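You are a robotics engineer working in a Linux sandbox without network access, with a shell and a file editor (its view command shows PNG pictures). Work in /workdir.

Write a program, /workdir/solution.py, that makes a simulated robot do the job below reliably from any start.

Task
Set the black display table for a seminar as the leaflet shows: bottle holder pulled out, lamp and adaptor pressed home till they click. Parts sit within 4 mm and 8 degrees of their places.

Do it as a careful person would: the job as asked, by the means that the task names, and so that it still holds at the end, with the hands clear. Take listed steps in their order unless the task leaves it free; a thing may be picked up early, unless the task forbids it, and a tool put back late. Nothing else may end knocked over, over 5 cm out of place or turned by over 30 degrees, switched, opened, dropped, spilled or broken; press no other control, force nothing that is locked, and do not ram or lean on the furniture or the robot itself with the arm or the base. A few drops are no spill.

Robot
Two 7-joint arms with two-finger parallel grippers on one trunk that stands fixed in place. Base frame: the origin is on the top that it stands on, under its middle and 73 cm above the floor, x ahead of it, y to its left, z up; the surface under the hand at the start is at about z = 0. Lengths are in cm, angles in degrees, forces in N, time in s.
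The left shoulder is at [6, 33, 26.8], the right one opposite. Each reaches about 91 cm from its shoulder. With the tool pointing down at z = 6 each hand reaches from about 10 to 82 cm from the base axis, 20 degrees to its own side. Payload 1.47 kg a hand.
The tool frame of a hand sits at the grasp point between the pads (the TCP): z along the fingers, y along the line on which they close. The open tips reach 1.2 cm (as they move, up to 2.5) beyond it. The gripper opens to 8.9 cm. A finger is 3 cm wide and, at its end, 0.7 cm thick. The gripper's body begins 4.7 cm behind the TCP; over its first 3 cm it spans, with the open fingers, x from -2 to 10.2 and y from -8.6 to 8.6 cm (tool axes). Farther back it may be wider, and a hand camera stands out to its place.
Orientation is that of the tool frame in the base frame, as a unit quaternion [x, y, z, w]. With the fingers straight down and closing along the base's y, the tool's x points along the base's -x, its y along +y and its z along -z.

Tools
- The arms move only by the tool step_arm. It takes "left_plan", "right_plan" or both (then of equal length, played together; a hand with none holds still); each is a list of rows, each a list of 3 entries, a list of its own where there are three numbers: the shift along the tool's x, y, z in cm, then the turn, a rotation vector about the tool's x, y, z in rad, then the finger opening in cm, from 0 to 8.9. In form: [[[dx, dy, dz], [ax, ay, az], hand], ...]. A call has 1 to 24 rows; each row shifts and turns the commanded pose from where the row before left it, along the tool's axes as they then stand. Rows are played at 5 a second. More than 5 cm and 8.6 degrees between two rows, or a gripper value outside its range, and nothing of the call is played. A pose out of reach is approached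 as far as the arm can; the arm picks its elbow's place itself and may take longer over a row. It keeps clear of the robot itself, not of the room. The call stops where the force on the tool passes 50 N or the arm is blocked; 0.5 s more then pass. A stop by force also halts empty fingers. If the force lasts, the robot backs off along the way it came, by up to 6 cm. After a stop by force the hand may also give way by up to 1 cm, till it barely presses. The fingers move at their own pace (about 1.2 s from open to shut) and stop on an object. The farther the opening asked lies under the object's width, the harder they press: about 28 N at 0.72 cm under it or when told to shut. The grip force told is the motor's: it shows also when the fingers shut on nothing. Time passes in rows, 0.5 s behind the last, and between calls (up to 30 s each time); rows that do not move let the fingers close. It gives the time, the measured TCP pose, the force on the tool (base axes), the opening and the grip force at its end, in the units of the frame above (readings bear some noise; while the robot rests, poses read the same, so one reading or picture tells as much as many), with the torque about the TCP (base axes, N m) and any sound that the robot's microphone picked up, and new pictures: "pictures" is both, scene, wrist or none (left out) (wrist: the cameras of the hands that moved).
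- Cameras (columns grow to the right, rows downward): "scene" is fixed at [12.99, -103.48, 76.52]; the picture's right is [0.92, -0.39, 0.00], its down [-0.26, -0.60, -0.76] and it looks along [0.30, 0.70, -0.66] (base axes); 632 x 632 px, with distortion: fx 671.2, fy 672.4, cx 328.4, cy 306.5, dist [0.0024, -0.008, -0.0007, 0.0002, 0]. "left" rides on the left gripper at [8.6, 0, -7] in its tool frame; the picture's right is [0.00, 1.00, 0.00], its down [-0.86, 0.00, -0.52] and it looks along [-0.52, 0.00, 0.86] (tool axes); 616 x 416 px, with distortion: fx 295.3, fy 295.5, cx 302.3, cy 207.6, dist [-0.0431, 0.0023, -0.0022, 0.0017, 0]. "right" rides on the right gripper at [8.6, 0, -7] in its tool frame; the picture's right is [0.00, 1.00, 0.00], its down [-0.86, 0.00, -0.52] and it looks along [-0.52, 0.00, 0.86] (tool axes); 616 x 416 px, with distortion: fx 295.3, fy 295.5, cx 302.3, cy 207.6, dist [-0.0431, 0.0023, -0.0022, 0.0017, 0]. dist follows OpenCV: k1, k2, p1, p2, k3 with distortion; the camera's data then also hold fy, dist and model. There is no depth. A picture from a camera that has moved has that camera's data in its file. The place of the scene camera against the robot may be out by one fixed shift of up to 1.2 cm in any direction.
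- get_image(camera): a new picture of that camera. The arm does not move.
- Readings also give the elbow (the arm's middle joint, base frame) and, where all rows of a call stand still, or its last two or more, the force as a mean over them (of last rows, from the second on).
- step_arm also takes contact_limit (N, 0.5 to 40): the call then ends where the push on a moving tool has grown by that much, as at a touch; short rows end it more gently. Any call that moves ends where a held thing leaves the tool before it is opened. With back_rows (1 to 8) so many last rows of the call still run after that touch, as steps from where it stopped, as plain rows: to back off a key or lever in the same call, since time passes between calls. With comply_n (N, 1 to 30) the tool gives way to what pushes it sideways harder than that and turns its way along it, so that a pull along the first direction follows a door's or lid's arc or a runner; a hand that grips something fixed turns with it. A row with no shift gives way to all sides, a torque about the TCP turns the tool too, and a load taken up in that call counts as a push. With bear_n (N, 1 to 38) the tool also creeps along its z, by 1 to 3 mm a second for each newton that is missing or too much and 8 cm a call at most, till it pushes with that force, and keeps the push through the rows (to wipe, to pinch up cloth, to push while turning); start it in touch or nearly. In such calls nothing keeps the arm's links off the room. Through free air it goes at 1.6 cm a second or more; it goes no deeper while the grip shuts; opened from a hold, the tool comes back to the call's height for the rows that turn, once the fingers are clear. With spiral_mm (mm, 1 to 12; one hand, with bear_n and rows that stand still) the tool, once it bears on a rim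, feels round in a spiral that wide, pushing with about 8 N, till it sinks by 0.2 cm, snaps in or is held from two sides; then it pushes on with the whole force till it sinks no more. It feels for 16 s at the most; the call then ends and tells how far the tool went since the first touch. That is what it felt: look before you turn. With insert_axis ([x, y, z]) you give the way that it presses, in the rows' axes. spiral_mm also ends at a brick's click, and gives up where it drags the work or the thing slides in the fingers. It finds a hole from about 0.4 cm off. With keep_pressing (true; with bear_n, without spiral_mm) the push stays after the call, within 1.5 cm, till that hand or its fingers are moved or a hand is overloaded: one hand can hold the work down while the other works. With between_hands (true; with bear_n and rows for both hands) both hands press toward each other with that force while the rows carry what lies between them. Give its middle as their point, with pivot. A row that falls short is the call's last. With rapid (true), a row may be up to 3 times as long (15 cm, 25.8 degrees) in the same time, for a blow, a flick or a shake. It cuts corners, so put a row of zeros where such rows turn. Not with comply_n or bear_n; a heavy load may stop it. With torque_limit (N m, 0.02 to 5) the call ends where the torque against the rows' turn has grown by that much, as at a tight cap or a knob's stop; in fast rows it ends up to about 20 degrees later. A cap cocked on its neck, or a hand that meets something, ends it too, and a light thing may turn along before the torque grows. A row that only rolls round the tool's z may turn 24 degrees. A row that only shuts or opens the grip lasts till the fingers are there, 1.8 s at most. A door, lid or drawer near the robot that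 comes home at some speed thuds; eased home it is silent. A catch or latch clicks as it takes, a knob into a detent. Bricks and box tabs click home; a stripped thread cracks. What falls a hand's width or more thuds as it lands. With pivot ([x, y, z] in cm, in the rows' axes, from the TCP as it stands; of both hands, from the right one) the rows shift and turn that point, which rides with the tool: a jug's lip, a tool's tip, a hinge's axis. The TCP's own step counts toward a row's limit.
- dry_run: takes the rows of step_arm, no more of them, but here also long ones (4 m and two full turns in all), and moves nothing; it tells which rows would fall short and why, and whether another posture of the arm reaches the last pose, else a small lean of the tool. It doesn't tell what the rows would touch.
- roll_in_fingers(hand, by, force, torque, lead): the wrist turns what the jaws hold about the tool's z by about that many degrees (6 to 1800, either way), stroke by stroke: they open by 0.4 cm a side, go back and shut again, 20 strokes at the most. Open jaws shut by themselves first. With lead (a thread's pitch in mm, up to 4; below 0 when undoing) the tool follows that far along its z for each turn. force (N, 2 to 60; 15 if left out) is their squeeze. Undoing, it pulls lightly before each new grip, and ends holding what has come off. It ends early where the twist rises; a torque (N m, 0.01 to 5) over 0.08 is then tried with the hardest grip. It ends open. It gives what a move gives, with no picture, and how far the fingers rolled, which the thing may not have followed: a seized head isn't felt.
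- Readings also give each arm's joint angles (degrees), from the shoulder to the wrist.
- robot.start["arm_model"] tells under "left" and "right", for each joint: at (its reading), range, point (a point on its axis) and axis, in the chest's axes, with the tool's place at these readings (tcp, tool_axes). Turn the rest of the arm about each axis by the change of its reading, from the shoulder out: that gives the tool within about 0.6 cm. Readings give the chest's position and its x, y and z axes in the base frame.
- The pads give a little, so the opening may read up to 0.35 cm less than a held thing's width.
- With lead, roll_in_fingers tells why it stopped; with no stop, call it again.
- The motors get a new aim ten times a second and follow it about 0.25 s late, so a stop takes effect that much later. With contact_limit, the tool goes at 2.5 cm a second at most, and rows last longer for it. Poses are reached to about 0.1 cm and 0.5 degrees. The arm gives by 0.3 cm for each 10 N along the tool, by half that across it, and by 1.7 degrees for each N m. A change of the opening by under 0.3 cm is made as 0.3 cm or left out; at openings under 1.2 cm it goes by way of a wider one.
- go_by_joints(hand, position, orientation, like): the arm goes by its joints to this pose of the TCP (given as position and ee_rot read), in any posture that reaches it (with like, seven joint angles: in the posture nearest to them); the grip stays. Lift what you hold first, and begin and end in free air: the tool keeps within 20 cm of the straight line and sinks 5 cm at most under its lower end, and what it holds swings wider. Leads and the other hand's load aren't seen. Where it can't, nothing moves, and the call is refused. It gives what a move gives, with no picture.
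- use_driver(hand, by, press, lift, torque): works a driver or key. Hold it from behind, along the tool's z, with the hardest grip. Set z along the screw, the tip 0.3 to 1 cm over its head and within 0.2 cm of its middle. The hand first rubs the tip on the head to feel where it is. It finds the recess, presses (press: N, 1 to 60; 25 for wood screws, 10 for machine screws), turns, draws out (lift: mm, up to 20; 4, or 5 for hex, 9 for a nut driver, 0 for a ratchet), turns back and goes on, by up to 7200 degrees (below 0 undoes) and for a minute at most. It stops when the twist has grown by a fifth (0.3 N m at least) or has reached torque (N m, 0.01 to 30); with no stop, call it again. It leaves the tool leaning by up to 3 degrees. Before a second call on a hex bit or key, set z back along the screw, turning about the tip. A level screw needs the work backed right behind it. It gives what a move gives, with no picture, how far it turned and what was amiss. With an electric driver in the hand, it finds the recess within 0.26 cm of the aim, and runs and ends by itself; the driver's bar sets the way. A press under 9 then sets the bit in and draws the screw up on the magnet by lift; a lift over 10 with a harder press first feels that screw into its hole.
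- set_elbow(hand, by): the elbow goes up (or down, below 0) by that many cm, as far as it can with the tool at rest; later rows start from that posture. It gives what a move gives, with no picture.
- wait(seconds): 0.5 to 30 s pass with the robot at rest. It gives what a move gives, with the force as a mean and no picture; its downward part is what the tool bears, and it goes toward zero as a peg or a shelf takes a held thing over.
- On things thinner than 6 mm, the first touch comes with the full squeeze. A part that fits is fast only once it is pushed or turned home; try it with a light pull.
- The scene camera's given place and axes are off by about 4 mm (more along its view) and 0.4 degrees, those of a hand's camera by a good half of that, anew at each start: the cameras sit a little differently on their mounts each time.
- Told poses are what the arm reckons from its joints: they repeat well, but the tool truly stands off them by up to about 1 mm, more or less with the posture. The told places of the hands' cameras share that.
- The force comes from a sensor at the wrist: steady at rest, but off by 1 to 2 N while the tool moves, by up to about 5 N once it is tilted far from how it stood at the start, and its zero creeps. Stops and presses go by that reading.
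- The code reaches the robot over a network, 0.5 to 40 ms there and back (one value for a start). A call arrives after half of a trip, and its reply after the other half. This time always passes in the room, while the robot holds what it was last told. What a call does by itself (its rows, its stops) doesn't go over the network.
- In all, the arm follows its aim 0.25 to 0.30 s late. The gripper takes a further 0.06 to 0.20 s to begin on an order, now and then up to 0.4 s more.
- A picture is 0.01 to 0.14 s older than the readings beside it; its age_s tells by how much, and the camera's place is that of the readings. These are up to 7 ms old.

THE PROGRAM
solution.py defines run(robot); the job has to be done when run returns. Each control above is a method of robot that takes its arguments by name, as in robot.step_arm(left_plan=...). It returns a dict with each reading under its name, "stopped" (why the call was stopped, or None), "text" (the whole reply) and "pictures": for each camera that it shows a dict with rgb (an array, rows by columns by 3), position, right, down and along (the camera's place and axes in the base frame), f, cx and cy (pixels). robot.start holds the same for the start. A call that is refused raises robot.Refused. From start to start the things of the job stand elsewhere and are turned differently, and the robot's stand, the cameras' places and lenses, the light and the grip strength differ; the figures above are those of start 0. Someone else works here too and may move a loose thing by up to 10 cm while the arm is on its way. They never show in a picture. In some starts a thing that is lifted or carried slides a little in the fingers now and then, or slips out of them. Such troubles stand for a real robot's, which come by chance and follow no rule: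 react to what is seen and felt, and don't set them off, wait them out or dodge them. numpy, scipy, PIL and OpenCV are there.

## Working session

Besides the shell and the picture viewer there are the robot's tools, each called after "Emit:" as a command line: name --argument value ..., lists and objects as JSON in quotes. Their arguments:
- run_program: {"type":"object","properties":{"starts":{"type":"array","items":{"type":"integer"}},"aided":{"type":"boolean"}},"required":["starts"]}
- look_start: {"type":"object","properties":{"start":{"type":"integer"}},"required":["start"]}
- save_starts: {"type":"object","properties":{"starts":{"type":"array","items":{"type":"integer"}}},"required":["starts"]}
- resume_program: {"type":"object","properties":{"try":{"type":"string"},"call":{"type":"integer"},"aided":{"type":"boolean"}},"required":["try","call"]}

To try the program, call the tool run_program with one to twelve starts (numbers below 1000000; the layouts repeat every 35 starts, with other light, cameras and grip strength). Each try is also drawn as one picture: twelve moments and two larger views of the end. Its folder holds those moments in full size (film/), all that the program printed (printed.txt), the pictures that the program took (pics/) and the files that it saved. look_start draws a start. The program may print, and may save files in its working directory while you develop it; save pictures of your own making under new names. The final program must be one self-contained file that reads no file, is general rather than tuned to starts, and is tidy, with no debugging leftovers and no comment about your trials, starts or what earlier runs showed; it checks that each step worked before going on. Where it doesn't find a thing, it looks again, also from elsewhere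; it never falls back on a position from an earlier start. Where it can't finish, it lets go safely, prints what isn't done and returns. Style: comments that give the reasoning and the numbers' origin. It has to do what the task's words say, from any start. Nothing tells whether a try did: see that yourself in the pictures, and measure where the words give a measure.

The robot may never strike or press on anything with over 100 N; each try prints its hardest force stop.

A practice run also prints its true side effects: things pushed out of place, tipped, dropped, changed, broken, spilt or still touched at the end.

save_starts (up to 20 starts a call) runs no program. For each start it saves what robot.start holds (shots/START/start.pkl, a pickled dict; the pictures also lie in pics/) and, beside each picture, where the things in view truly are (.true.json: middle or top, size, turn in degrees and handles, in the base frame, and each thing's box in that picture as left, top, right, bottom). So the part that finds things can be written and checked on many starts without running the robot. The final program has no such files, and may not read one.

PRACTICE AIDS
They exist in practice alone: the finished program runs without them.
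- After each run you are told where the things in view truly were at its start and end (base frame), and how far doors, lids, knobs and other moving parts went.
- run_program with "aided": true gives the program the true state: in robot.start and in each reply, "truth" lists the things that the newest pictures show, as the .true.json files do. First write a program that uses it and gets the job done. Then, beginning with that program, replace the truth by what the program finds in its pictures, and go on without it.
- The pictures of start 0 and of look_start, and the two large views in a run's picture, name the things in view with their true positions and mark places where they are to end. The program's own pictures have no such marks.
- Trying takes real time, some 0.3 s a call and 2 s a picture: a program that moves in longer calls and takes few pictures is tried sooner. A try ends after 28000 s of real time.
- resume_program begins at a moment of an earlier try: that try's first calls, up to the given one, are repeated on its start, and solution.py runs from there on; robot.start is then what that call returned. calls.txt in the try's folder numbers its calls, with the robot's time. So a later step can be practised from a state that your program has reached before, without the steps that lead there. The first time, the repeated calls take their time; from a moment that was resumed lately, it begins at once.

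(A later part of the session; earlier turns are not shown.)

```bash
cd /workdir; cat src/60_planning.py; cat src/50_arm.py
```

```text
# ---------------------------------------------------------------------------
# Choosing a hand, a grip and a way
# ---------------------------------------------------------------------------

Way = collections.namedtuple("Way", "cost joints")
Plan = collections.namedtuple("Plan", "cost arm grip joints")
TIGHT = 4.0    # a Plan that costs more than this is worth a look for a better one


class Scene:
    """What stands where, and what the arms can do about it."""

    def __init__(self, rig):
        self.arms = list(rig.arms.values())
        self.parts = make_parts()
        self.seats = make_seats(self.parts)
        self.table = self.parts["table"]
        self.loose = [seat.part for seat in self.seats.values()]
        self.body = np.vstack([MAST] + [arm.spheres()[COLUMN] for arm in self.arms])
        self.blocked = []   # pairs of an arm and a tool pose that it did not get to

    def obstacles(self, *without):
        """The first two boxes are the surfaces that the fingers work close to."""
        if self.table.pose is None:
            # Before the table is found: anything low, and a leaflet and walls as near as they can stand.
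            return Obstacles([Box((-60, -200, -20), (200, 200, SKY - 2)), Box((40, -200, 0), (200, 200, 34)),
                              Box((-200, 80, 0), (200, 200, 200)), Box((-200, -200, 0), (200, -90, 200))])
        return Obstacles([WORKTOP] + [box for part in self.parts.values() if part not in without
                                      for box in part.placed()]
                         + [box.placed(self.table.pose) for box in SURROUNDINGS])

    def go(self, arm, joints, opening):
        """Bring the arm to a posture. Its fingers open only there, where there is room."""
        obstacles = self.obstacles()
        arm.other.park(obstacles)
        arm.grip(min(arm.asked, opening))
        arm.travel(joints, obstacles)
        arm.grip(opening)

    def beside(self, seat, *without):
        """What the hand has to keep off at the seat. A loose base lies under the part."""
        return self.obstacles(seat.part, *without, *[seat.base] * (seat.base.name in self.seats))

    def way_out(self, part):
        """The level shift that takes the part out from under the table's edge."""
        if place_of(part.pose)[2] < TOP - 2:
            slab = Obstacles(self.table.placed())
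            spheres = moved_spheres(part.pose, part.spheres)
            spheres[:, 2] = TOP - 0.9
            for distance, way in itertools.product(range(12), ((-1, 0, 0), (0, 1, 0), (0, -1, 0))):
                shift = self.table.pose[:3, :3] @ way * distance
                if slab.clearances(spheres + [*shift, 0]).min() > 0.7:
                    return shift
        return np.zeros(3)

    def approach(self, arm, moves, obstacles, rises, up=UP, load=np.zeros((0, 4))):
        """The Way to slide the hand through moves, which are (tool pose, opening),
        coming from one of the rises above the first; None if there is none."""
        poses, openings = zip(*moves)
        outlines = [hand_spheres(round(min(opening, WIDE), 1)) for opening in openings]
        spheres = np.array([moved_spheres(*pair) for pair in
                            [(raised(poses[0], rises[0], up), outlines[0]), *zip(poses, outlines)]])
        for swept in (spheres[1], np.linspace(spheres[:-1], spheres[1:], 7)):
            clear = obstacles.clearances(swept).min(axis=0)
            # The surfaces' heights are sure; a thing's place only to a few millimetres.
            if clear[:2].min() < 0.15 or clear[2:].min() < 0.35:
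                return None
        if sphere_gaps(spheres[1], self.body) < 2.3:
            return None
        crowding = (step_up(clear[1], 0.8, 0.15) ** 2 + (step_up(clear[2:], 2.0, 0.35) ** 2).sum()) * 2
        gaps = [gap(pose, poses[0]) for other, pose in self.blocked if other is arm]
        doubt = sum(4 * step_up(angle, 45, 0) for distance, angle in gaps if distance < 3)
        for rise in rises:
            found = arm.posture([raised(poses[0], rise, up), *poses], obstacles, outlines[0], load)
            if found:
                return Way(crowding + doubt + found[1] + (rise - rises[0]) / 5, found[0])
        return None

    def way_to_take(self, arm, part, grip, shift, obstacles):
        grasp, up = part.pose @ grip.tool, part.up
        out = at(*shift) @ raised(grasp, 0.3, up)
        moves = [(grasp, grip.width + SPARE), (out, grip.width), (raised(out, VIEW_RISE, up), grip.width)]
        way = self.approach(arm, moves, obstacles, VIEW_RISE + np.array([0, 5, 10]), up)
        # An arm that is too stretched to lift the part over everything may find no way on.
        stretched = way and arm.chain.follow(raised(out, SKY), way.joints) is None
        return way._replace(cost=way.cost + 2) if stretched else way

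    def way_to_leave(self, arm, seat, hold, width, obstacles, known=None):
        """The cheapest Way to seat a part that sits in the hand as hold, and which of
        its like turns it then takes; None if there is none."""
        known, ways = {} if known is None else known, []
        for alike in seat.part.alike:
            tool = seat.pose @ alike @ inverse(hold)
            key = (arm.hand, width, (np.round(tool, 2) + 0).tobytes())
            if key not in known:
                known[key] = self.approach(arm, [(tool, width), *seat.parting(tool, width)], obstacles,
                                           seat.depth + SLIDE + ROOM + np.array([0, 3, 6]),
                                           load=moved_spheres(hold, seat.part.spheres))
            if known[key]:
                ways.append((known[key], alike))
        return min(ways, key=lambda way: way[0].cost, default=None)

    def plan(self, seat, rough=False, ignoring=(), takes=None):
        """The cheapest Plan that brings a part from where it is to the seat, or None.
        takes keeps the ways to take it, for further calls with the part unmoved."""
        part, takes, known, best = seat.part, {} if takes is None else takes, {}, None
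        obstacles, beside = self.obstacles(part, *ignoring), self.beside(seat, *ignoring)
        ends, shift = [seat.pose @ alike for alike in part.alike], self.way_out(part)
        for (number, grip), arm in itertools.product(enumerate(part.stance.grips), self.arms):
            if best and grip.cost >= best.cost - 0.2:
                break
            # A hand cannot come to a seat from below.
            if (grip.rough and not rough) or all((end @ grip.tool)[2, 2] > 0.1 for end in ends):
                continue
            if (number, arm) not in takes:
                takes[number, arm] = self.way_to_take(arm, part, grip, shift, obstacles)
            take = takes[number, arm]
            if not take or (best and grip.cost + take.cost >= best.cost):
                continue
            leave = self.way_to_leave(arm, seat, inverse(grip.tool), grip.width, beside, known)
            if leave and (not best or grip.cost + take.cost + leave[0].cost < best.cost):
                best = Plan(grip.cost + take.cost + leave[0].cost, arm, grip, take.joints)
        return best

    def plan_pull(self, ignoring=()):
        """The cheapest Plan that draws the bottle holder out by its knob, or None."""
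        holder, plans = self.parts["bottle holder"], []
        out = self.table.pose @ at(-HOLDER_TRAVEL, HOLDER_Y)
        loose = [box for part in self.loose if part not in ignoring for box in part.placed()]
        if Obstacles(loose).clearances(moved_spheres(out, holder.spheres)).min() < 1:
            return None
        obstacles = self.obstacles(holder, *ignoring)
        for grip, arm in itertools.product(holder.stance.grips, self.arms):
            poses = holder.pose @ grip.tool, out @ grip.tool, raised(out @ grip.tool, VIEW_RISE)
            way = self.approach(arm, [(pose, grip.width + SPARE) for pose in poses], obstacles, [VIEW_RISE])
            if way:
                plans.append(Plan(grip.cost + way.cost, arm, grip, way.joints))
        return min(plans, key=cost_of, default=None)

    def shifts_to_open(self, part, obstacles):
        """Level shifts that give a hand more room at the part without drawing it
        into anything or off its surface, the best first."""
        spheres = moved_spheres(part.pose, part.spheres)
        foot = np.array([[*place_of(part.pose)[:2], (spheres[:, 2] - spheres[:, 3]).min(), 0]])

        def room(shift):
            # 5 cm over the part the hand is at its widest, and so far it stands out beside it.
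            return min(obstacles.clearances(spheres + shift + [0, 0, 5, 0]).min(), sphere_gaps(spheres + shift, self.body) - 4)

        shifts = [turn("z", yaw)[:, 0] * distance for distance in (4, 8, 12) for yaw in ALL_ROUND]
        shifts = [shift for shift in shifts if room(shift) > room(0) + 1 and obstacles.clearances(foot + shift).min() < 1
                  and obstacles.clearances(np.linspace(spheres, spheres + shift, 9)[1:] + [0, 0, 0.5, 0]).min() > 0]
        return [shift[:3] for shift in sorted(shifts, key=lambda shift: length(shift) / 8 - room(shift))]

    def plan_drag(self, part):
        """How the shut fingertips can draw a low, hemmed-in part into the open: the arm,
        its joints, and the tool's poses on the part before and after. Else None."""
        obstacles, corners = self.obstacles(part), part.boxes[0].placed(part.pose).corners
        middle = np.r_[corners[:, :2].mean(axis=0), corners[:, 2].max()]
        spots = np.unique((middle + (corners - middle) * [0.6, 0.6, 0]).round(1), axis=0)
        shifts = self.shifts_to_open(part, obstacles)[:6] if np.ptp(corners[:, 2]) < TOP else []
        for pitch, shift, spot, yaw in itertools.product((0, 30, 45, 60), shifts, [middle, *spots], ALL_ROUND):
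            # A pitched hand reaches under the table's edge, and bears with its tips' lower corners.
            tool = at(*spot) @ turn("z", yaw) @ DOWN @ turn("y", pitch) @ at(1.2 * bool(pitch), 0, -tip_reach(0))
            for arm in self.arms:
                way = self.approach(arm, [(tool, 0), (at(*shift) @ tool, 0)], obstacles, [VIEW_RISE], -tool[:3, 2])
                if way and way.cost < 2 * TIGHT:
                    return arm, way.joints, tool, at(*shift) @ tool
        return None

    def free_spots(self, part):
        """Places where the part can wait, those farthest from all other work first."""
        spots = [carry(self.table.pose, (x, y, TOP)) for x in (5, 8) for y in (15, 18.5, 22)]
        spots += [np.array([x, y, 0.0]) for x in (9, 14, 19) for y in range(-21, 22, 6)]
        busy = [other.pose for other in self.loose if other is not part]
        busy += [self.table.pose @ at(x, y) for x, y in (POCKET, SOCKET, LAMP_FOOT, (-3, -8), (-3, 5),
                                                         (-4, HOLDER_Y), (-10, HOLDER_Y))]
        busy = np.array([place_of(pose)[:2] for pose in busy if pose is not None])
        return sorted(spots, key=lambda spot: -length(busy - spot[:2]).min())

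    def stops(self, part, stance):
        """Seats at which the part could wait in this stance, spot by spot."""
        upright = stance is part.stances[0]
        if upright and part.is_thin:
            # Thin parts do not stand by themselves.
            if part.stand is not None and not part.stands_at(STAND):
                stop = Seat.stop(part, self.table, part.stand)
                yield [stop, Seat(part, self.table, stop.home @ ABOUT_FACE, stop.depth)]
            return
        obstacles = self.obstacles(part)
        for x, y, z in self.free_spots(part):
            poses = [flat(x, y, yaw, z + stance.level) @ stance.turned
                     for yaw in range(0, 360 // len(part.alike) if upright else 360, 45)]
            yield [Seat.stop(part, self.table, pose) for pose in poses
                   if obstacles.clearances(moved_spheres(raised(pose, 1.5), part.spheres)).min() > 1.4]

    def best_stop(self, part, stance, onward):
        """The cheapest of the first few stops that the part can be brought to, and for which
        onward() then gives a Plan. Gives the cost of both moves and the stop, or None."""
        here, takes, best, tried = part.pose, {}, None, 0
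        for stops in self.stops(part, stance):
            for stop in stops:
                first = self.plan(stop, rough=True, takes=takes)
                if not first or (best and first.cost >= best[0]):
                    continue
                part.pose = stop.pose
                second = onward()
                part.pose, tried = here, tried + 1
                if second and (not best or first.cost + second.cost < best[0]):
                    best = first.cost + second.cost, stop
            # The worse the best is so far, the longer it pays to look on.
            if tried >= np.clip(best[0] if best else np.inf, 3, 16) or (takes and not any(takes.values())):
                break
        return best

    def detour(self, seat):
        """The best_stop that brings the seat's part nearer to being fitted. It is stood up
        if that can be done. Else it is laid on its side, where there is room to do so."""
        part = seat.part

        def plan_to_stand():
            takes = {}
            stops = itertools.islice(itertools.chain(*self.stops(part, part.stances[0])), 12)
            return next(filter(None, (self.plan(stop, True, takes=takes) for stop in stops)), None) or self.plan(seat)

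        best = self.best_stop(part, part.stances[0], lambda: self.plan(seat))
        if part.stance is not part.stances[0]:
            for stance in part.stances[1:]:
                if not best and abs(stance.turned[2, 2]) < 0.5:
                    best = self.best_stop(part, stance, plan_to_stand)
        return best
# ---------------------------------------------------------------------------
# The arms' kinematics and outline
# ---------------------------------------------------------------------------

WIDE = 8.9
JOINT_ROOM = 5    # degrees; the robot refuses joint moves that end 2 degrees from a limit


def tip_reach(opening):
    """How far the tips stand beyond the TCP: the fingers swing on 5.5 cm links,
    from 1.2 cm when open to 2.5 cm when shut."""
    return np.sqrt(5.5 ** 2 - (opening / 2 - 0.9) ** 2) - 3.0


@functools.lru_cache(maxsize=64)
def hand_spheres(opening):
    """The hand as spheres (x, y, z, radius) in the tool frame, sized from pictures
    of one hand taken by the other. The first FINGER_SPHERES are the pads."""
    half, tip = opening / 2, tip_reach(opening)
    spheres = []
    for side in (-1, 1):
        spheres += [(x, side * (half + 0.35), tip - back, 0.35)
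                    for x in (-1.15, -0.4, 0.4, 1.15) for back in (0.35, 1.0)]
        spheres += [(x, side * (half + 0.65), tip - back, 0.65)
                    for x in (-0.95, 0, 0.95) for back in (1.9, 2.9)]
    for side in (-1, 1):
        knuckle = np.array([half + 1.2, tip - 4.3])
        corner = np.array([4.1 + 0.39 * opening, -4.3 - 0.033 * opening ** 2])
        spheres += [(x, side * (half + 1.0), tip - 4.1, 1.0) for x in (-0.6, 0.6)]
        for share in (0.35, 0.7, 1.0):
            y, z = knuckle + share * (corner - knuckle)
            spheres.append((0, side * y, z, 0.75 + 0.4 * share))
        spheres.append((0, side * (corner[0] + 4.5) / 2, (corner[1] - 8.5) / 2, 1.1))
        spheres += [(x, side * y, -5.9, 1.5) for x in (-1.3, 1.3) for y in (1.3, 3.8)]
        spheres += [(0, side * 2.1, -9.0, 3.3), (0, side * 1.3, -12.5, 3.8),
                    (-4.2, side * 0.8, -9.5, 2.3)]
    spheres += [(9.4, 0, -7.8, 2.1), (7.0, 0, -9.8, 1.2), (5.0, 0, -11.2, 1.2), (0, -4.3, -16.5, 1.3)]
    spheres += [(0, 0, z, 4.0) for z in (-16, -19, -22, -25)]
    return np.array(spheres)


FINGER_SPHERES = 28


def moved_spheres(pose, spheres):
    """The spheres carried to a pose, or to each of a stack of poses."""
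    centres = spheres[:, :3] @ np.swapaxes(pose[..., :3, :3], -1, -2) + pose[..., None, :3, 3]
    return np.concatenate([centres, np.broadcast_to(spheres[:, 3:], centres.shape[:-1] + (1,))], axis=-1)


class Chain:
    """One arm's joints, from robot.start['arm_model']. Angles in rad."""

    def __init__(self, start, hand):
        model = start["arm_model"][hand]
        chest = at(*start["chest position"])
        chest[:3, :3] = np.array(start["chest axes"], float).T
        self.zero = np.radians(model["at"])
        self.low, self.high = np.radians(model["range"]).T
        self.points = carry(chest, model["point"])
        self.axes = unit(np.array(model["axis"]) @ chest[:3, :3].T)
        self.tool = at(*carry(chest, model["tcp"]))
        self.tool[:3, :3] = Rotation.from_matrix(
            chest[:3, :3] @ np.array(model["tool_axes"]).T).as_matrix()
        self.cross = np.array([np.cross(np.eye(3), axis) for axis in self.axes])
        self.shoulder = self.points[0]
        # The arms are mirror images: one counts its odd joints the other way.
        self.sense = np.sign(self.axes[0, 2])

    def forward(self, joints):
        """The tool's pose, and a point on each joint's axis with that axis.
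        joints may also be a stack of postures."""
        angle = (joints - self.zero)[..., None, None]
        steps = np.zeros(joints.shape + (4, 4))
        steps[..., :3, :3] = np.eye(3) + np.sin(angle) * self.cross + (1 - np.cos(angle)) * (self.cross @ self.cross)
        steps[..., :3, 3] = self.points - (steps[..., :3, :3] @ self.points[..., None])[..., 0]
        steps[..., 3, 3] = 1
        for i in range(1, 7):
            steps[..., i, :, :] = steps[..., i - 1, :, :] @ steps[..., i, :, :]
        turns = steps[..., :3, :3]
        return (steps[..., 6, :, :] @ self.tool, (turns @ self.points[..., None])[..., 0] + steps[..., :3, 3],
                (turns @ self.axes[..., None])[..., 0])

    def follow(self, pose, joints):
        """The joints near the given ones that put the tool at pose, else None.
        Joint 3, which swings the elbow, stays."""
        joints, free = joints.copy(), [0, 1, 3, 4, 5, 6]
        for _ in range(25):
            tool, points, axes = self.forward(joints)
            # 30 cm, about a link's length, weighs as much as one radian.
            error = np.r_[(place_of(pose) - place_of(tool)) / 30,
                          rotation_vector(pose[:3, :3] @ tool[:3, :3].T)]
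            if length(error) < 1e-3:
                return joints
            (a, b, c), (x, y, z) = axes[free].T, (place_of(tool) - points[free]).T / 30
            slope = np.array([b * z - c * y, c * x - a * z, a * y - b * x, a, b, c])
            step = np.linalg.solve(slope.T @ slope + 1e-4 * np.eye(6), slope.T @ error)
            joints[free] += step / max(1.0, np.abs(step[:-1]).max() / 0.6)
        return None

    def room(self, joints):
        """Degrees to the nearest joint limit."""
        return np.degrees(min((joints - self.low).min(), (self.high - joints).min()))

    def strain(self, joints):
        """0 for an easy posture. Near a limit or full stretch the robot begins to
        swing the elbow by itself, which could not be foreseen."""
        room = np.degrees(np.minimum(joints - self.low, self.high - joints))
        stretch = length(self.forward(joints)[1][5] - self.shoulder)
        return 3 * (step_up(room, 22, 4) ** 2).sum() + 2 * step_up(stretch, 66, 72) + abs(joints[2])

    def solve(self, pose, swing=0.0):
        """Elbow-up joints for pose, with joint 3 at swing degrees, else None."""
        wrist = carry(pose, [0, 0, -24.7]) - self.shoulder
        if length(wrist) > 72.5:
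            return None
        bearing = np.arctan2(wrist[1], wrist[0])
        swing = np.radians(swing)
        joints = np.array([self.sense * bearing - 0.7 * swing, -0.3, swing, 2.0, 0, 1.4, 0])
        rolled = rotation_vector(inverse(self.forward(joints)[0]) @ pose)[2]
        joints[6] = self.sense * rolled
        joints = self.follow(pose, joints)
        if joints is None:
            return None
        joints[6] = (joints[6] + np.pi) % (2 * np.pi) - np.pi
        return joints if self.room(joints) > JOINT_ROOM else None

    def link_spheres(self, points, axes):
        """The links as spheres, from the foot out. Each link bulges to one side."""
        shoulder, top, elbow, wrist = (points[..., i, :] for i in (1, 2, 3, 5))
        first, second, third = (self.sense * axes[..., i, :] for i in (1, 3, 5))
        upper, fore = unit(top - shoulder), self.sense * axes[..., 4, :]
        rows = [(shoulder - drop * UP, 5.0) for drop in (25, 20, 15, 10, 5)]
        rows += [(shoulder, 5.2), (shoulder + 7.5 * first, 5.0), (shoulder + 7.5 * first + 7 * upper, 4.8),
                 (shoulder + 3 * first + 14 * upper, 5.0), (shoulder + 21 * upper, 4.8),
                 (elbow, 5.0), (elbow - 7 * second, 4.8), ((elbow + wrist - 24 * fore) / 2 - 7 * second, 4.5),
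                 (wrist - 23 * fore - 2 * second, 4.6), (wrist - 17 * fore, 4.2),
                 (wrist - 12 * fore - 2 * third, 4.2), (wrist - 6 * fore - 6 * third, 3.8),
                 (wrist - 6 * third, 4.0), (wrist, 4.4)]
        centres = np.stack([centre for centre, _ in rows], axis=-2)
        radii = np.broadcast_to([[radius] for _, radius in rows], centres.shape[:-1] + (1,))
        return np.concatenate([centres, radii], axis=-1)


# Which of link_spheres belong to the column, to the column and upper arm, and to the forearm.
COLUMN, NEAR_LINKS, FAR_LINKS = slice(0, 5), slice(0, 10), slice(14, None)

# The camera mast between the arms, with its foot.
MAST = np.array([(0, 0, 3, 4.7), (0, 0, 8, 4.0), (4, 0, 11.5, 3.2), (0, 0, 11.5, 3.2), (-6.5, 0, 11.5, 3.4)]
                + [(-15 * share, 0, 12 + 54 * share, 2.0) for share in np.linspace(0, 1, 20)] + [(-11, 0, 79, 6)])


def sphere_gaps(ones, others):
    """For each posture, the least gap between two sets of spheres."""
    x, y, z = (ones[..., :, None, i] - others[..., None, :, i] for i in range(3))
    return (np.sqrt(x * x + y * y + z * z) - ones[..., :, None, 3] - others[..., None, :, 3]).min(axis=(-1, -2))
```

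```bash
cd /workdir; cat src/80_job.py
```

```text
# ---------------------------------------------------------------------------
# The job
# ---------------------------------------------------------------------------

TOUCH = 3.0    # N: a little over the 2 N by which the force reading is off while the tool moves
PUSH = 35.0    # N: push fits take 24 N at the most, and the robot stops at 50 N
TRIES = 7


class Job:
    def __init__(self, robot):
        self.rig = Rig(robot)
        self.scene = Scene(self.rig)
        self.sight = Sight(self.scene)
        self.holder = self.scene.parts["bottle holder"]
        self.origins = []    # the Seat from which the held part was taken, if it can go back there
        self.busy = None     # the part being moved, which is sought anew after any trouble
        self.aim = None      # the arm at work, and the tool pose that it is bound for

    # -- Taking a part ------------------------------------------------------

    def take(self, seat, rough=False):
        """Pick up the seat's part, and give the arm that holds it."""
        part = self.busy = seat.part
        for _ in range(TRIES):
            plan = self.scene.plan(seat, rough)
            if plan is None:
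                raise Trouble(f"no hand gets at the {part.name}")
            if self.close_in(plan, part):
                self.clamp(plan.arm, part, plan.grip)
                self.lift(plan.arm)
                return plan.arm
        raise Trouble(f"the {part.name} was elsewhere each time the hand came")

    def close_in(self, plan, part):
        """Bring the fingers just over the part, looking from above and again from there.
        If it is a little off the place that the plan was made for, give False."""
        arm, grip, planned = plan.arm, plan.grip, part.pose
        self.aim = arm, planned @ grip.tool
        self.scene.go(arm, plan.joints, grip.width + SPARE)
        above, up = arm.pose, part.up
        top = max((box.corners @ up).max() for box in part.placed())
        tips = (moved_spheres(planned @ grip.tool, arm.outline())[:FINGER_SPHERES, :3] @ up).min()
        for _ in range(2):
            seen = self.sight.check(part, arm)
            distance, angle = part.offset(planned)
            if not seen or distance > 0.6 or angle > 8:
                arm.slide(above)
                if not seen:
                    raise Trouble(f"the {part.name} is no longer where it was")
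                return False
            arm.slide(raised(part.pose @ grip.tool, top + 1.2 - tips, up), pace=1)
        return True

    def clamp(self, arm, part, grip):
        over = arm.pose
        if arm.slide(part.pose @ grip.tool, pace=0.4, contact_limit=TOUCH + 1):
            arm.slide(raised(over, 5, part.up), pace=1)
            raise Blocked(f"the fingers met something at the {part.name}")
        arm.grip(0)
        if abs(arm.opening - grip.width) > 0.45:
            felt = arm.opening
            if felt < 0.3:
                part.mirages.append(place_of(part.pose))
            arm.grip(grip.width + SPARE)
            arm.slide(over, raised(over, 5, part.up), pace=1)
            raise Trouble(f"the {part.name} was not gripped: the fingers shut to {felt:.1f} cm")
        # The pads turn and centre the part between them; along them it stays where it was seen.
        x, _, z = place_of(inverse(arm.pose) @ part.pose) - place_of(inverse(grip.tool))
        arm.held, arm.hold, arm.width = part, at(x, 0, z) @ inverse(grip.tool), arm.opening

    def lift(self, arm):
        part = arm.held
        shift, up = self.scene.way_out(part), part.up
        if part.is_thin and part.stand is None and part.stands_at(STAND):
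            part.stand = part.pose
        origin = Seat.stop(part, self.scene.table, at(*shift) @ part.pose if shift.any() else part.pose)
        self.origins = [origin] if up[2] > 0.99 else []
        self.sight.settle_hold(arm)
        part.pose, part.mirages, self.scene.seats[part.name].clicked = None, [], False
        out = at(*shift) @ raised(arm.pose, 0.3, up)
        arm.slide(out, raised(out, VIEW_RISE, up), pace=1)
        self.still_held(arm)

    @staticmethod
    def still_held(arm):
        if arm.is_empty:
            raise Trouble(f"the {arm.held.name} slipped out of the fingers")

    def drag(self, part):
        """Draw the part into the open under the fingertips. Gives whether that could be tried."""
        found = self.scene.plan_drag(part)
        if found:
            arm, joints, start, end = found
            self.aim, self.busy = (arm, start), part
            self.scene.go(arm, joints, 0)
            arm.slide(raised(start, 1), pace=1)
            if arm.slide(raised(start, -1.5), pace=0.25, contact_limit=TOUCH):
                arm.nudge(-TOUCH / STIFFNESS * UP)
                arm.slide(at(*place_of(end) - place_of(start)) @ arm.pose, pace=0.5, contact_limit=15)
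            arm.slide(raised(arm.pose, VIEW_RISE, -start[:3, 2]), pace=1)
            self.sight.search([part], fallen=True)
        return bool(found)

    # -- Putting it in its place --------------------------------------------

    def put(self, arm, seat):
        found = self.scene.way_to_leave(arm, seat, arm.hold, arm.width, self.scene.beside(seat))
        if found is None:
            raise Trouble(f"the {arm.hand} hand does not get the {seat.part.name} to its place")
        way, alike = found
        self.aim = arm, seat.pose @ alike @ inverse(arm.hold)
        self.scene.go(arm, way.joints, arm.asked)
        above = arm.pose
        for again in (False, True, True):
            if again and seat.ledge:
                self.try_length(arm, seat, alike)
            if self.insert(arm, seat, alike, grope=not seat.leans and (again or not seat.ledge)):
                self.release(arm, seat)
                return
            arm.slide(raised(arm.pose, above[2, 3] - arm.pose[2, 3]), pace=0.5)
        raise Trouble(f"the {seat.part.name} did not go home")

    def try_length(self, arm, seat, alike):
        """The camera sees a thin part end-on, and a slide in the fingers hardly shows.
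        So its foot is set lightly on the table's top, whose height is known."""
        foot = seat.part.boxes[0].placed(seat.pose).corners[:, 2].min()
        spot = at(*-seat.ledge * seat.base.pose[:3, 0]) @ raised(seat.pose, TOP - foot) @ alike @ inverse(arm.hold)
        arm.slide(raised(spot, arm.pose[2, 3] - spot[2, 3]), pace=0.5)
        if arm.slide(raised(spot, -1.5), pace=0.25, contact_limit=TOUCH):
            arm.hold = arm.hold @ at(0, 0, spot[2, 3] - arm.pose[2, 3])
        arm.slide(raised(arm.pose, 1.5), pace=0.5)

    def insert(self, arm, seat, alike, grope):
        """One go at bringing the held part home; if it meets the rim, it may grope
        round for the hole. Gives whether it got there."""
        def lower(rise, pace, force):
            arm.slide(at(*shift) @ raised(seat.pose, rise) @ alike @ inverse(arm.hold), pace=pace, contact_limit=force)
            self.still_held(arm)

        def short():
            return (arm.pose @ arm.hold)[2, 3] - seat.pose[2, 3]

        self.still_held(arm)
        for rise in (1.0, 0.4):
            shift = self.sight.aim(arm, seat)
            lower(seat.depth + rise, 0.4, TOUCH + 1)
        free, clicks = arm.force, self.rig.clicks
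        lower(-0.5, 0.25, TOUCH)
        if short() > 0.3 and not seat.ledge:
            # It may be home all the same, having slid down in the fingers.
            self.sight.in_hand(arm, arm.look())
        if short() > 0.3:
            lower(-0.5, 0.2, 2 * TOUCH)
        if grope and seat.depth and short() > seat.depth - 0.6:
            arm.stand(2, bear_n=8, spiral_mm=5, insert_axis=(-arm.pose[2, :3]).tolist())
        if seat.clicks and short() < seat.depth - 0.25:
            self.press(arm, free, clicks)
        seat.clicked = self.rig.clicks > clicks
        # On a bare surface, a part that hangs askew touches early and then settles by itself.
        home = seat.clicked if seat.clicks else short() < (0.3 if seat.depth else 1.2)
        self.ease(arm, free)
        return home

    def press(self, arm, free, clicks):
        """Push straight down, 6 N harder each time, till it clicks and bears 20 N."""
        for _ in range(20):
            if (arm.force - free)[2] > (20 if self.rig.clicks > clicks else PUSH):
                break
            arm.nudge(-6 / STIFFNESS * UP)

    @staticmethod
    def ease(arm, free):
        """Take the push off, so that the hand does not lunge when the fingers open."""
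        for _ in range(4):
            push = (arm.force - free)[2]
            if push > 2:
                arm.nudge(min(push - 1, 15) / STIFFNESS * UP)

    def release(self, arm, seat):
        part, arm.held = arm.held, None
        part.pose = at(*(place_of(arm.pose @ arm.hold) - place_of(seat.pose)) * [1, 1, 0]) @ seat.rest
        (_, opening), *onward = seat.parting(arm.pose, arm.width)
        arm.grip(opening)
        for number, (pose, opening) in enumerate(onward, 1):
            arm.slide(pose, pace=1.5 if number == len(onward) else 0.3, opening=opening)
        if not self.sight.confirm(seat, arm):
            raise Trouble(f"the {part.name} did not stay where it was put")
        self.busy = None

    # -- The steps ----------------------------------------------------------

    def make_room(self, planner):
        """The planner's plan. If the tall bottle spoils that, it is put aside first."""
        plan, bottle = planner(), self.scene.seats["bottle"]
        if plan is None or plan.cost > TIGHT:
            without = planner(ignoring=[bottle.part])
            if without and (plan is None or without.cost < plan.cost - 2) and (stop := self.scene.detour(bottle)):
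                self.put(self.take(stop[1]), stop[1])
                plan = planner()
        return plan

    def install(self, seat):
        if seat.filled:
            # It may have slipped out of the fingers straight into its place.
            return
        plan = self.make_room(functools.partial(self.scene.plan, seat))
        for _ in range(5):
            stop = (plan is None or plan.cost > 2 * TIGHT) and self.scene.detour(seat)
            if stop and (plan is None or plan.cost > stop[0] + 2):
                self.put(self.take(stop[1], rough=True), stop[1])
            elif plan or not self.drag(seat.part):
                break
            plan = self.scene.plan(seat)
        self.put(self.take(seat), seat)

    def pull_holder(self):
        holder, table = self.holder, self.scene.table
        plan = self.make_room(self.scene.plan_pull)
        if plan is None:
            raise Trouble("no hand gets at the bottle holder's knob")
        arm = plan.arm
        self.aim = arm, holder.pose @ plan.grip.tool
        self.scene.go(arm, plan.joints, plan.grip.width + SPARE)
        self.sight.check(holder, arm)
        arm.slide(raised(holder.pose @ plan.grip.tool, 3), pace=1)
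        self.clamp(arm, holder, plan.grip)
        arm.held, free = None, arm.force
        arm.slide(table.pose @ at(-HOLDER_TRAVEL - 0.5, HOLDER_Y) @ inverse(arm.hold), pace=0.4, contact_limit=12)
        out = -carry(inverse(table.pose), place_of(arm.pose @ arm.hold))[0]
        holder.pose = table.pose @ at(-min(out, HOLDER_TRAVEL), HOLDER_Y)
        arm.nudge((arm.force - free) / (2 * STIFFNESS))
        arm.grip(plan.grip.width + SPARE)
        arm.slide(raised(arm.pose, VIEW_RISE), pace=1.5)
        if not (self.sight.check(holder, arm) and self.holder_is_out):
            raise Trouble("the bottle holder is not all the way out")

    @property
    def holder_is_out(self):
        """As the camera has it, which looks along the runner and so is good to 0.5 cm only."""
        return (self.holder.pose is not None
                and place_of(inverse(self.scene.table.pose) @ self.holder.pose)[0] < 0.8 - HOLDER_TRAVEL)

    def start(self):
        """Draw both hands up and back, as one may begin close to the leaflet, and look round."""
        for arm in self.scene.arms:
            x, _, z = place_of(arm.pose)
            with contextlib.suppress(Blocked):
                arm.slide(at(min(30 - x, 0), 0, max(38 - z, 0)) @ arm.pose, pace=3)
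        self.sight.survey()

    def inspect(self):
        """Look the table over, and find whatever is no longer in its place."""
        shots = self.sight.take(OVERVIEW, self.scene.table.pose)
        self.sight.search(self.sight.missing(shots, self.scene.loose), shots, fallen=True)

    # -- When something goes wrong ------------------------------------------

    def let_go(self, arm):
        """Free the hand: the part goes back to where it was taken, else to a free place."""
        part = arm.held
        for stop in itertools.islice(itertools.chain(self.origins, *self.scene.stops(part, part.stances[0])), 12):
            with contextlib.suppress(Trouble):
                # The part may still be in a hole. If it is fast there, it stays.
                if not arm.held or arm.is_empty or self.draw_out(arm):
                    break
                self.put(arm, stop)
        if arm.held:
            if not arm.is_empty:
                arm.slide(raised(arm.pose, -arm.pose[2, 3]), pace=0.4, contact_limit=TOUCH)
                arm.grip(arm.width + SPARE)
            part.pose, arm.held = arm.pose @ arm.hold, None
            arm.slide(raised(arm.pose, max(SKY - arm.pose[2, 3], 0)), pace=1)

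    def draw_out(self, arm):
        """Raise the held part till it is clear of everything. Gives a reason if it does not come."""
        obstacles, spheres = self.scene.obstacles(), moved_spheres(arm.pose, arm.outline())
        rise = next((rise for rise in range(12) if obstacles.clearances(spheres + [0, 0, rise, 0]).min() > ROOM), 0)
        return arm.slide(raised(arm.pose, rise), pace=0.5, contact_limit=10)

    def attempt(self, step):
        """Try a step again and again. Gives whether it worked."""
        for _ in range(TRIES):
            try:
                if self.busy:
                    self.sight.search([part for part in self.scene.loose if part is self.busy or part.pose is None], fallen=True)
                    self.busy = None
                step()
                return True
            except Trouble as trouble:
                print(f"Trouble: {trouble}")
                if isinstance(trouble, Blocked) and self.aim:
                    self.scene.blocked.append(self.aim)
                self.aim = None
                for arm in self.scene.arms:
                    if arm.held:
                        with contextlib.suppress(Trouble):
                            self.let_go(arm)
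                if isinstance(trouble, Struck):
                    # The room is not as thought, and the same move would hit it again.
                    break
        return False

    def to_do(self):
        """The steps that are not done, in the leaflet's order, by name."""
        steps = {}
        for name, seat in self.scene.seats.items():
            if seat.base is self.holder and not self.holder_is_out:
                steps["pull the bottle holder out"] = self.pull_holder
            if not seat.filled:
                steps[f"put the {name} in its place"] = functools.partial(self.install, seat)
        return steps

    def run(self):
        going = self.attempt(self.start)
        # Twice as many rounds as the job has steps leave room to do some over.
        for _ in range(2 * len(self.to_do())):
            if going and self.to_do():
                going = self.attempt(next(iter(self.to_do().values()))) and (self.to_do() or self.attempt(self.inspect))
        for arm in self.scene.arms:
            with contextlib.suppress(Trouble):
                arm.park(self.scene.obstacles())
        for name in self.to_do():
            print(f"Not done: {name}")


def run(robot):
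    Job(robot).run()
```

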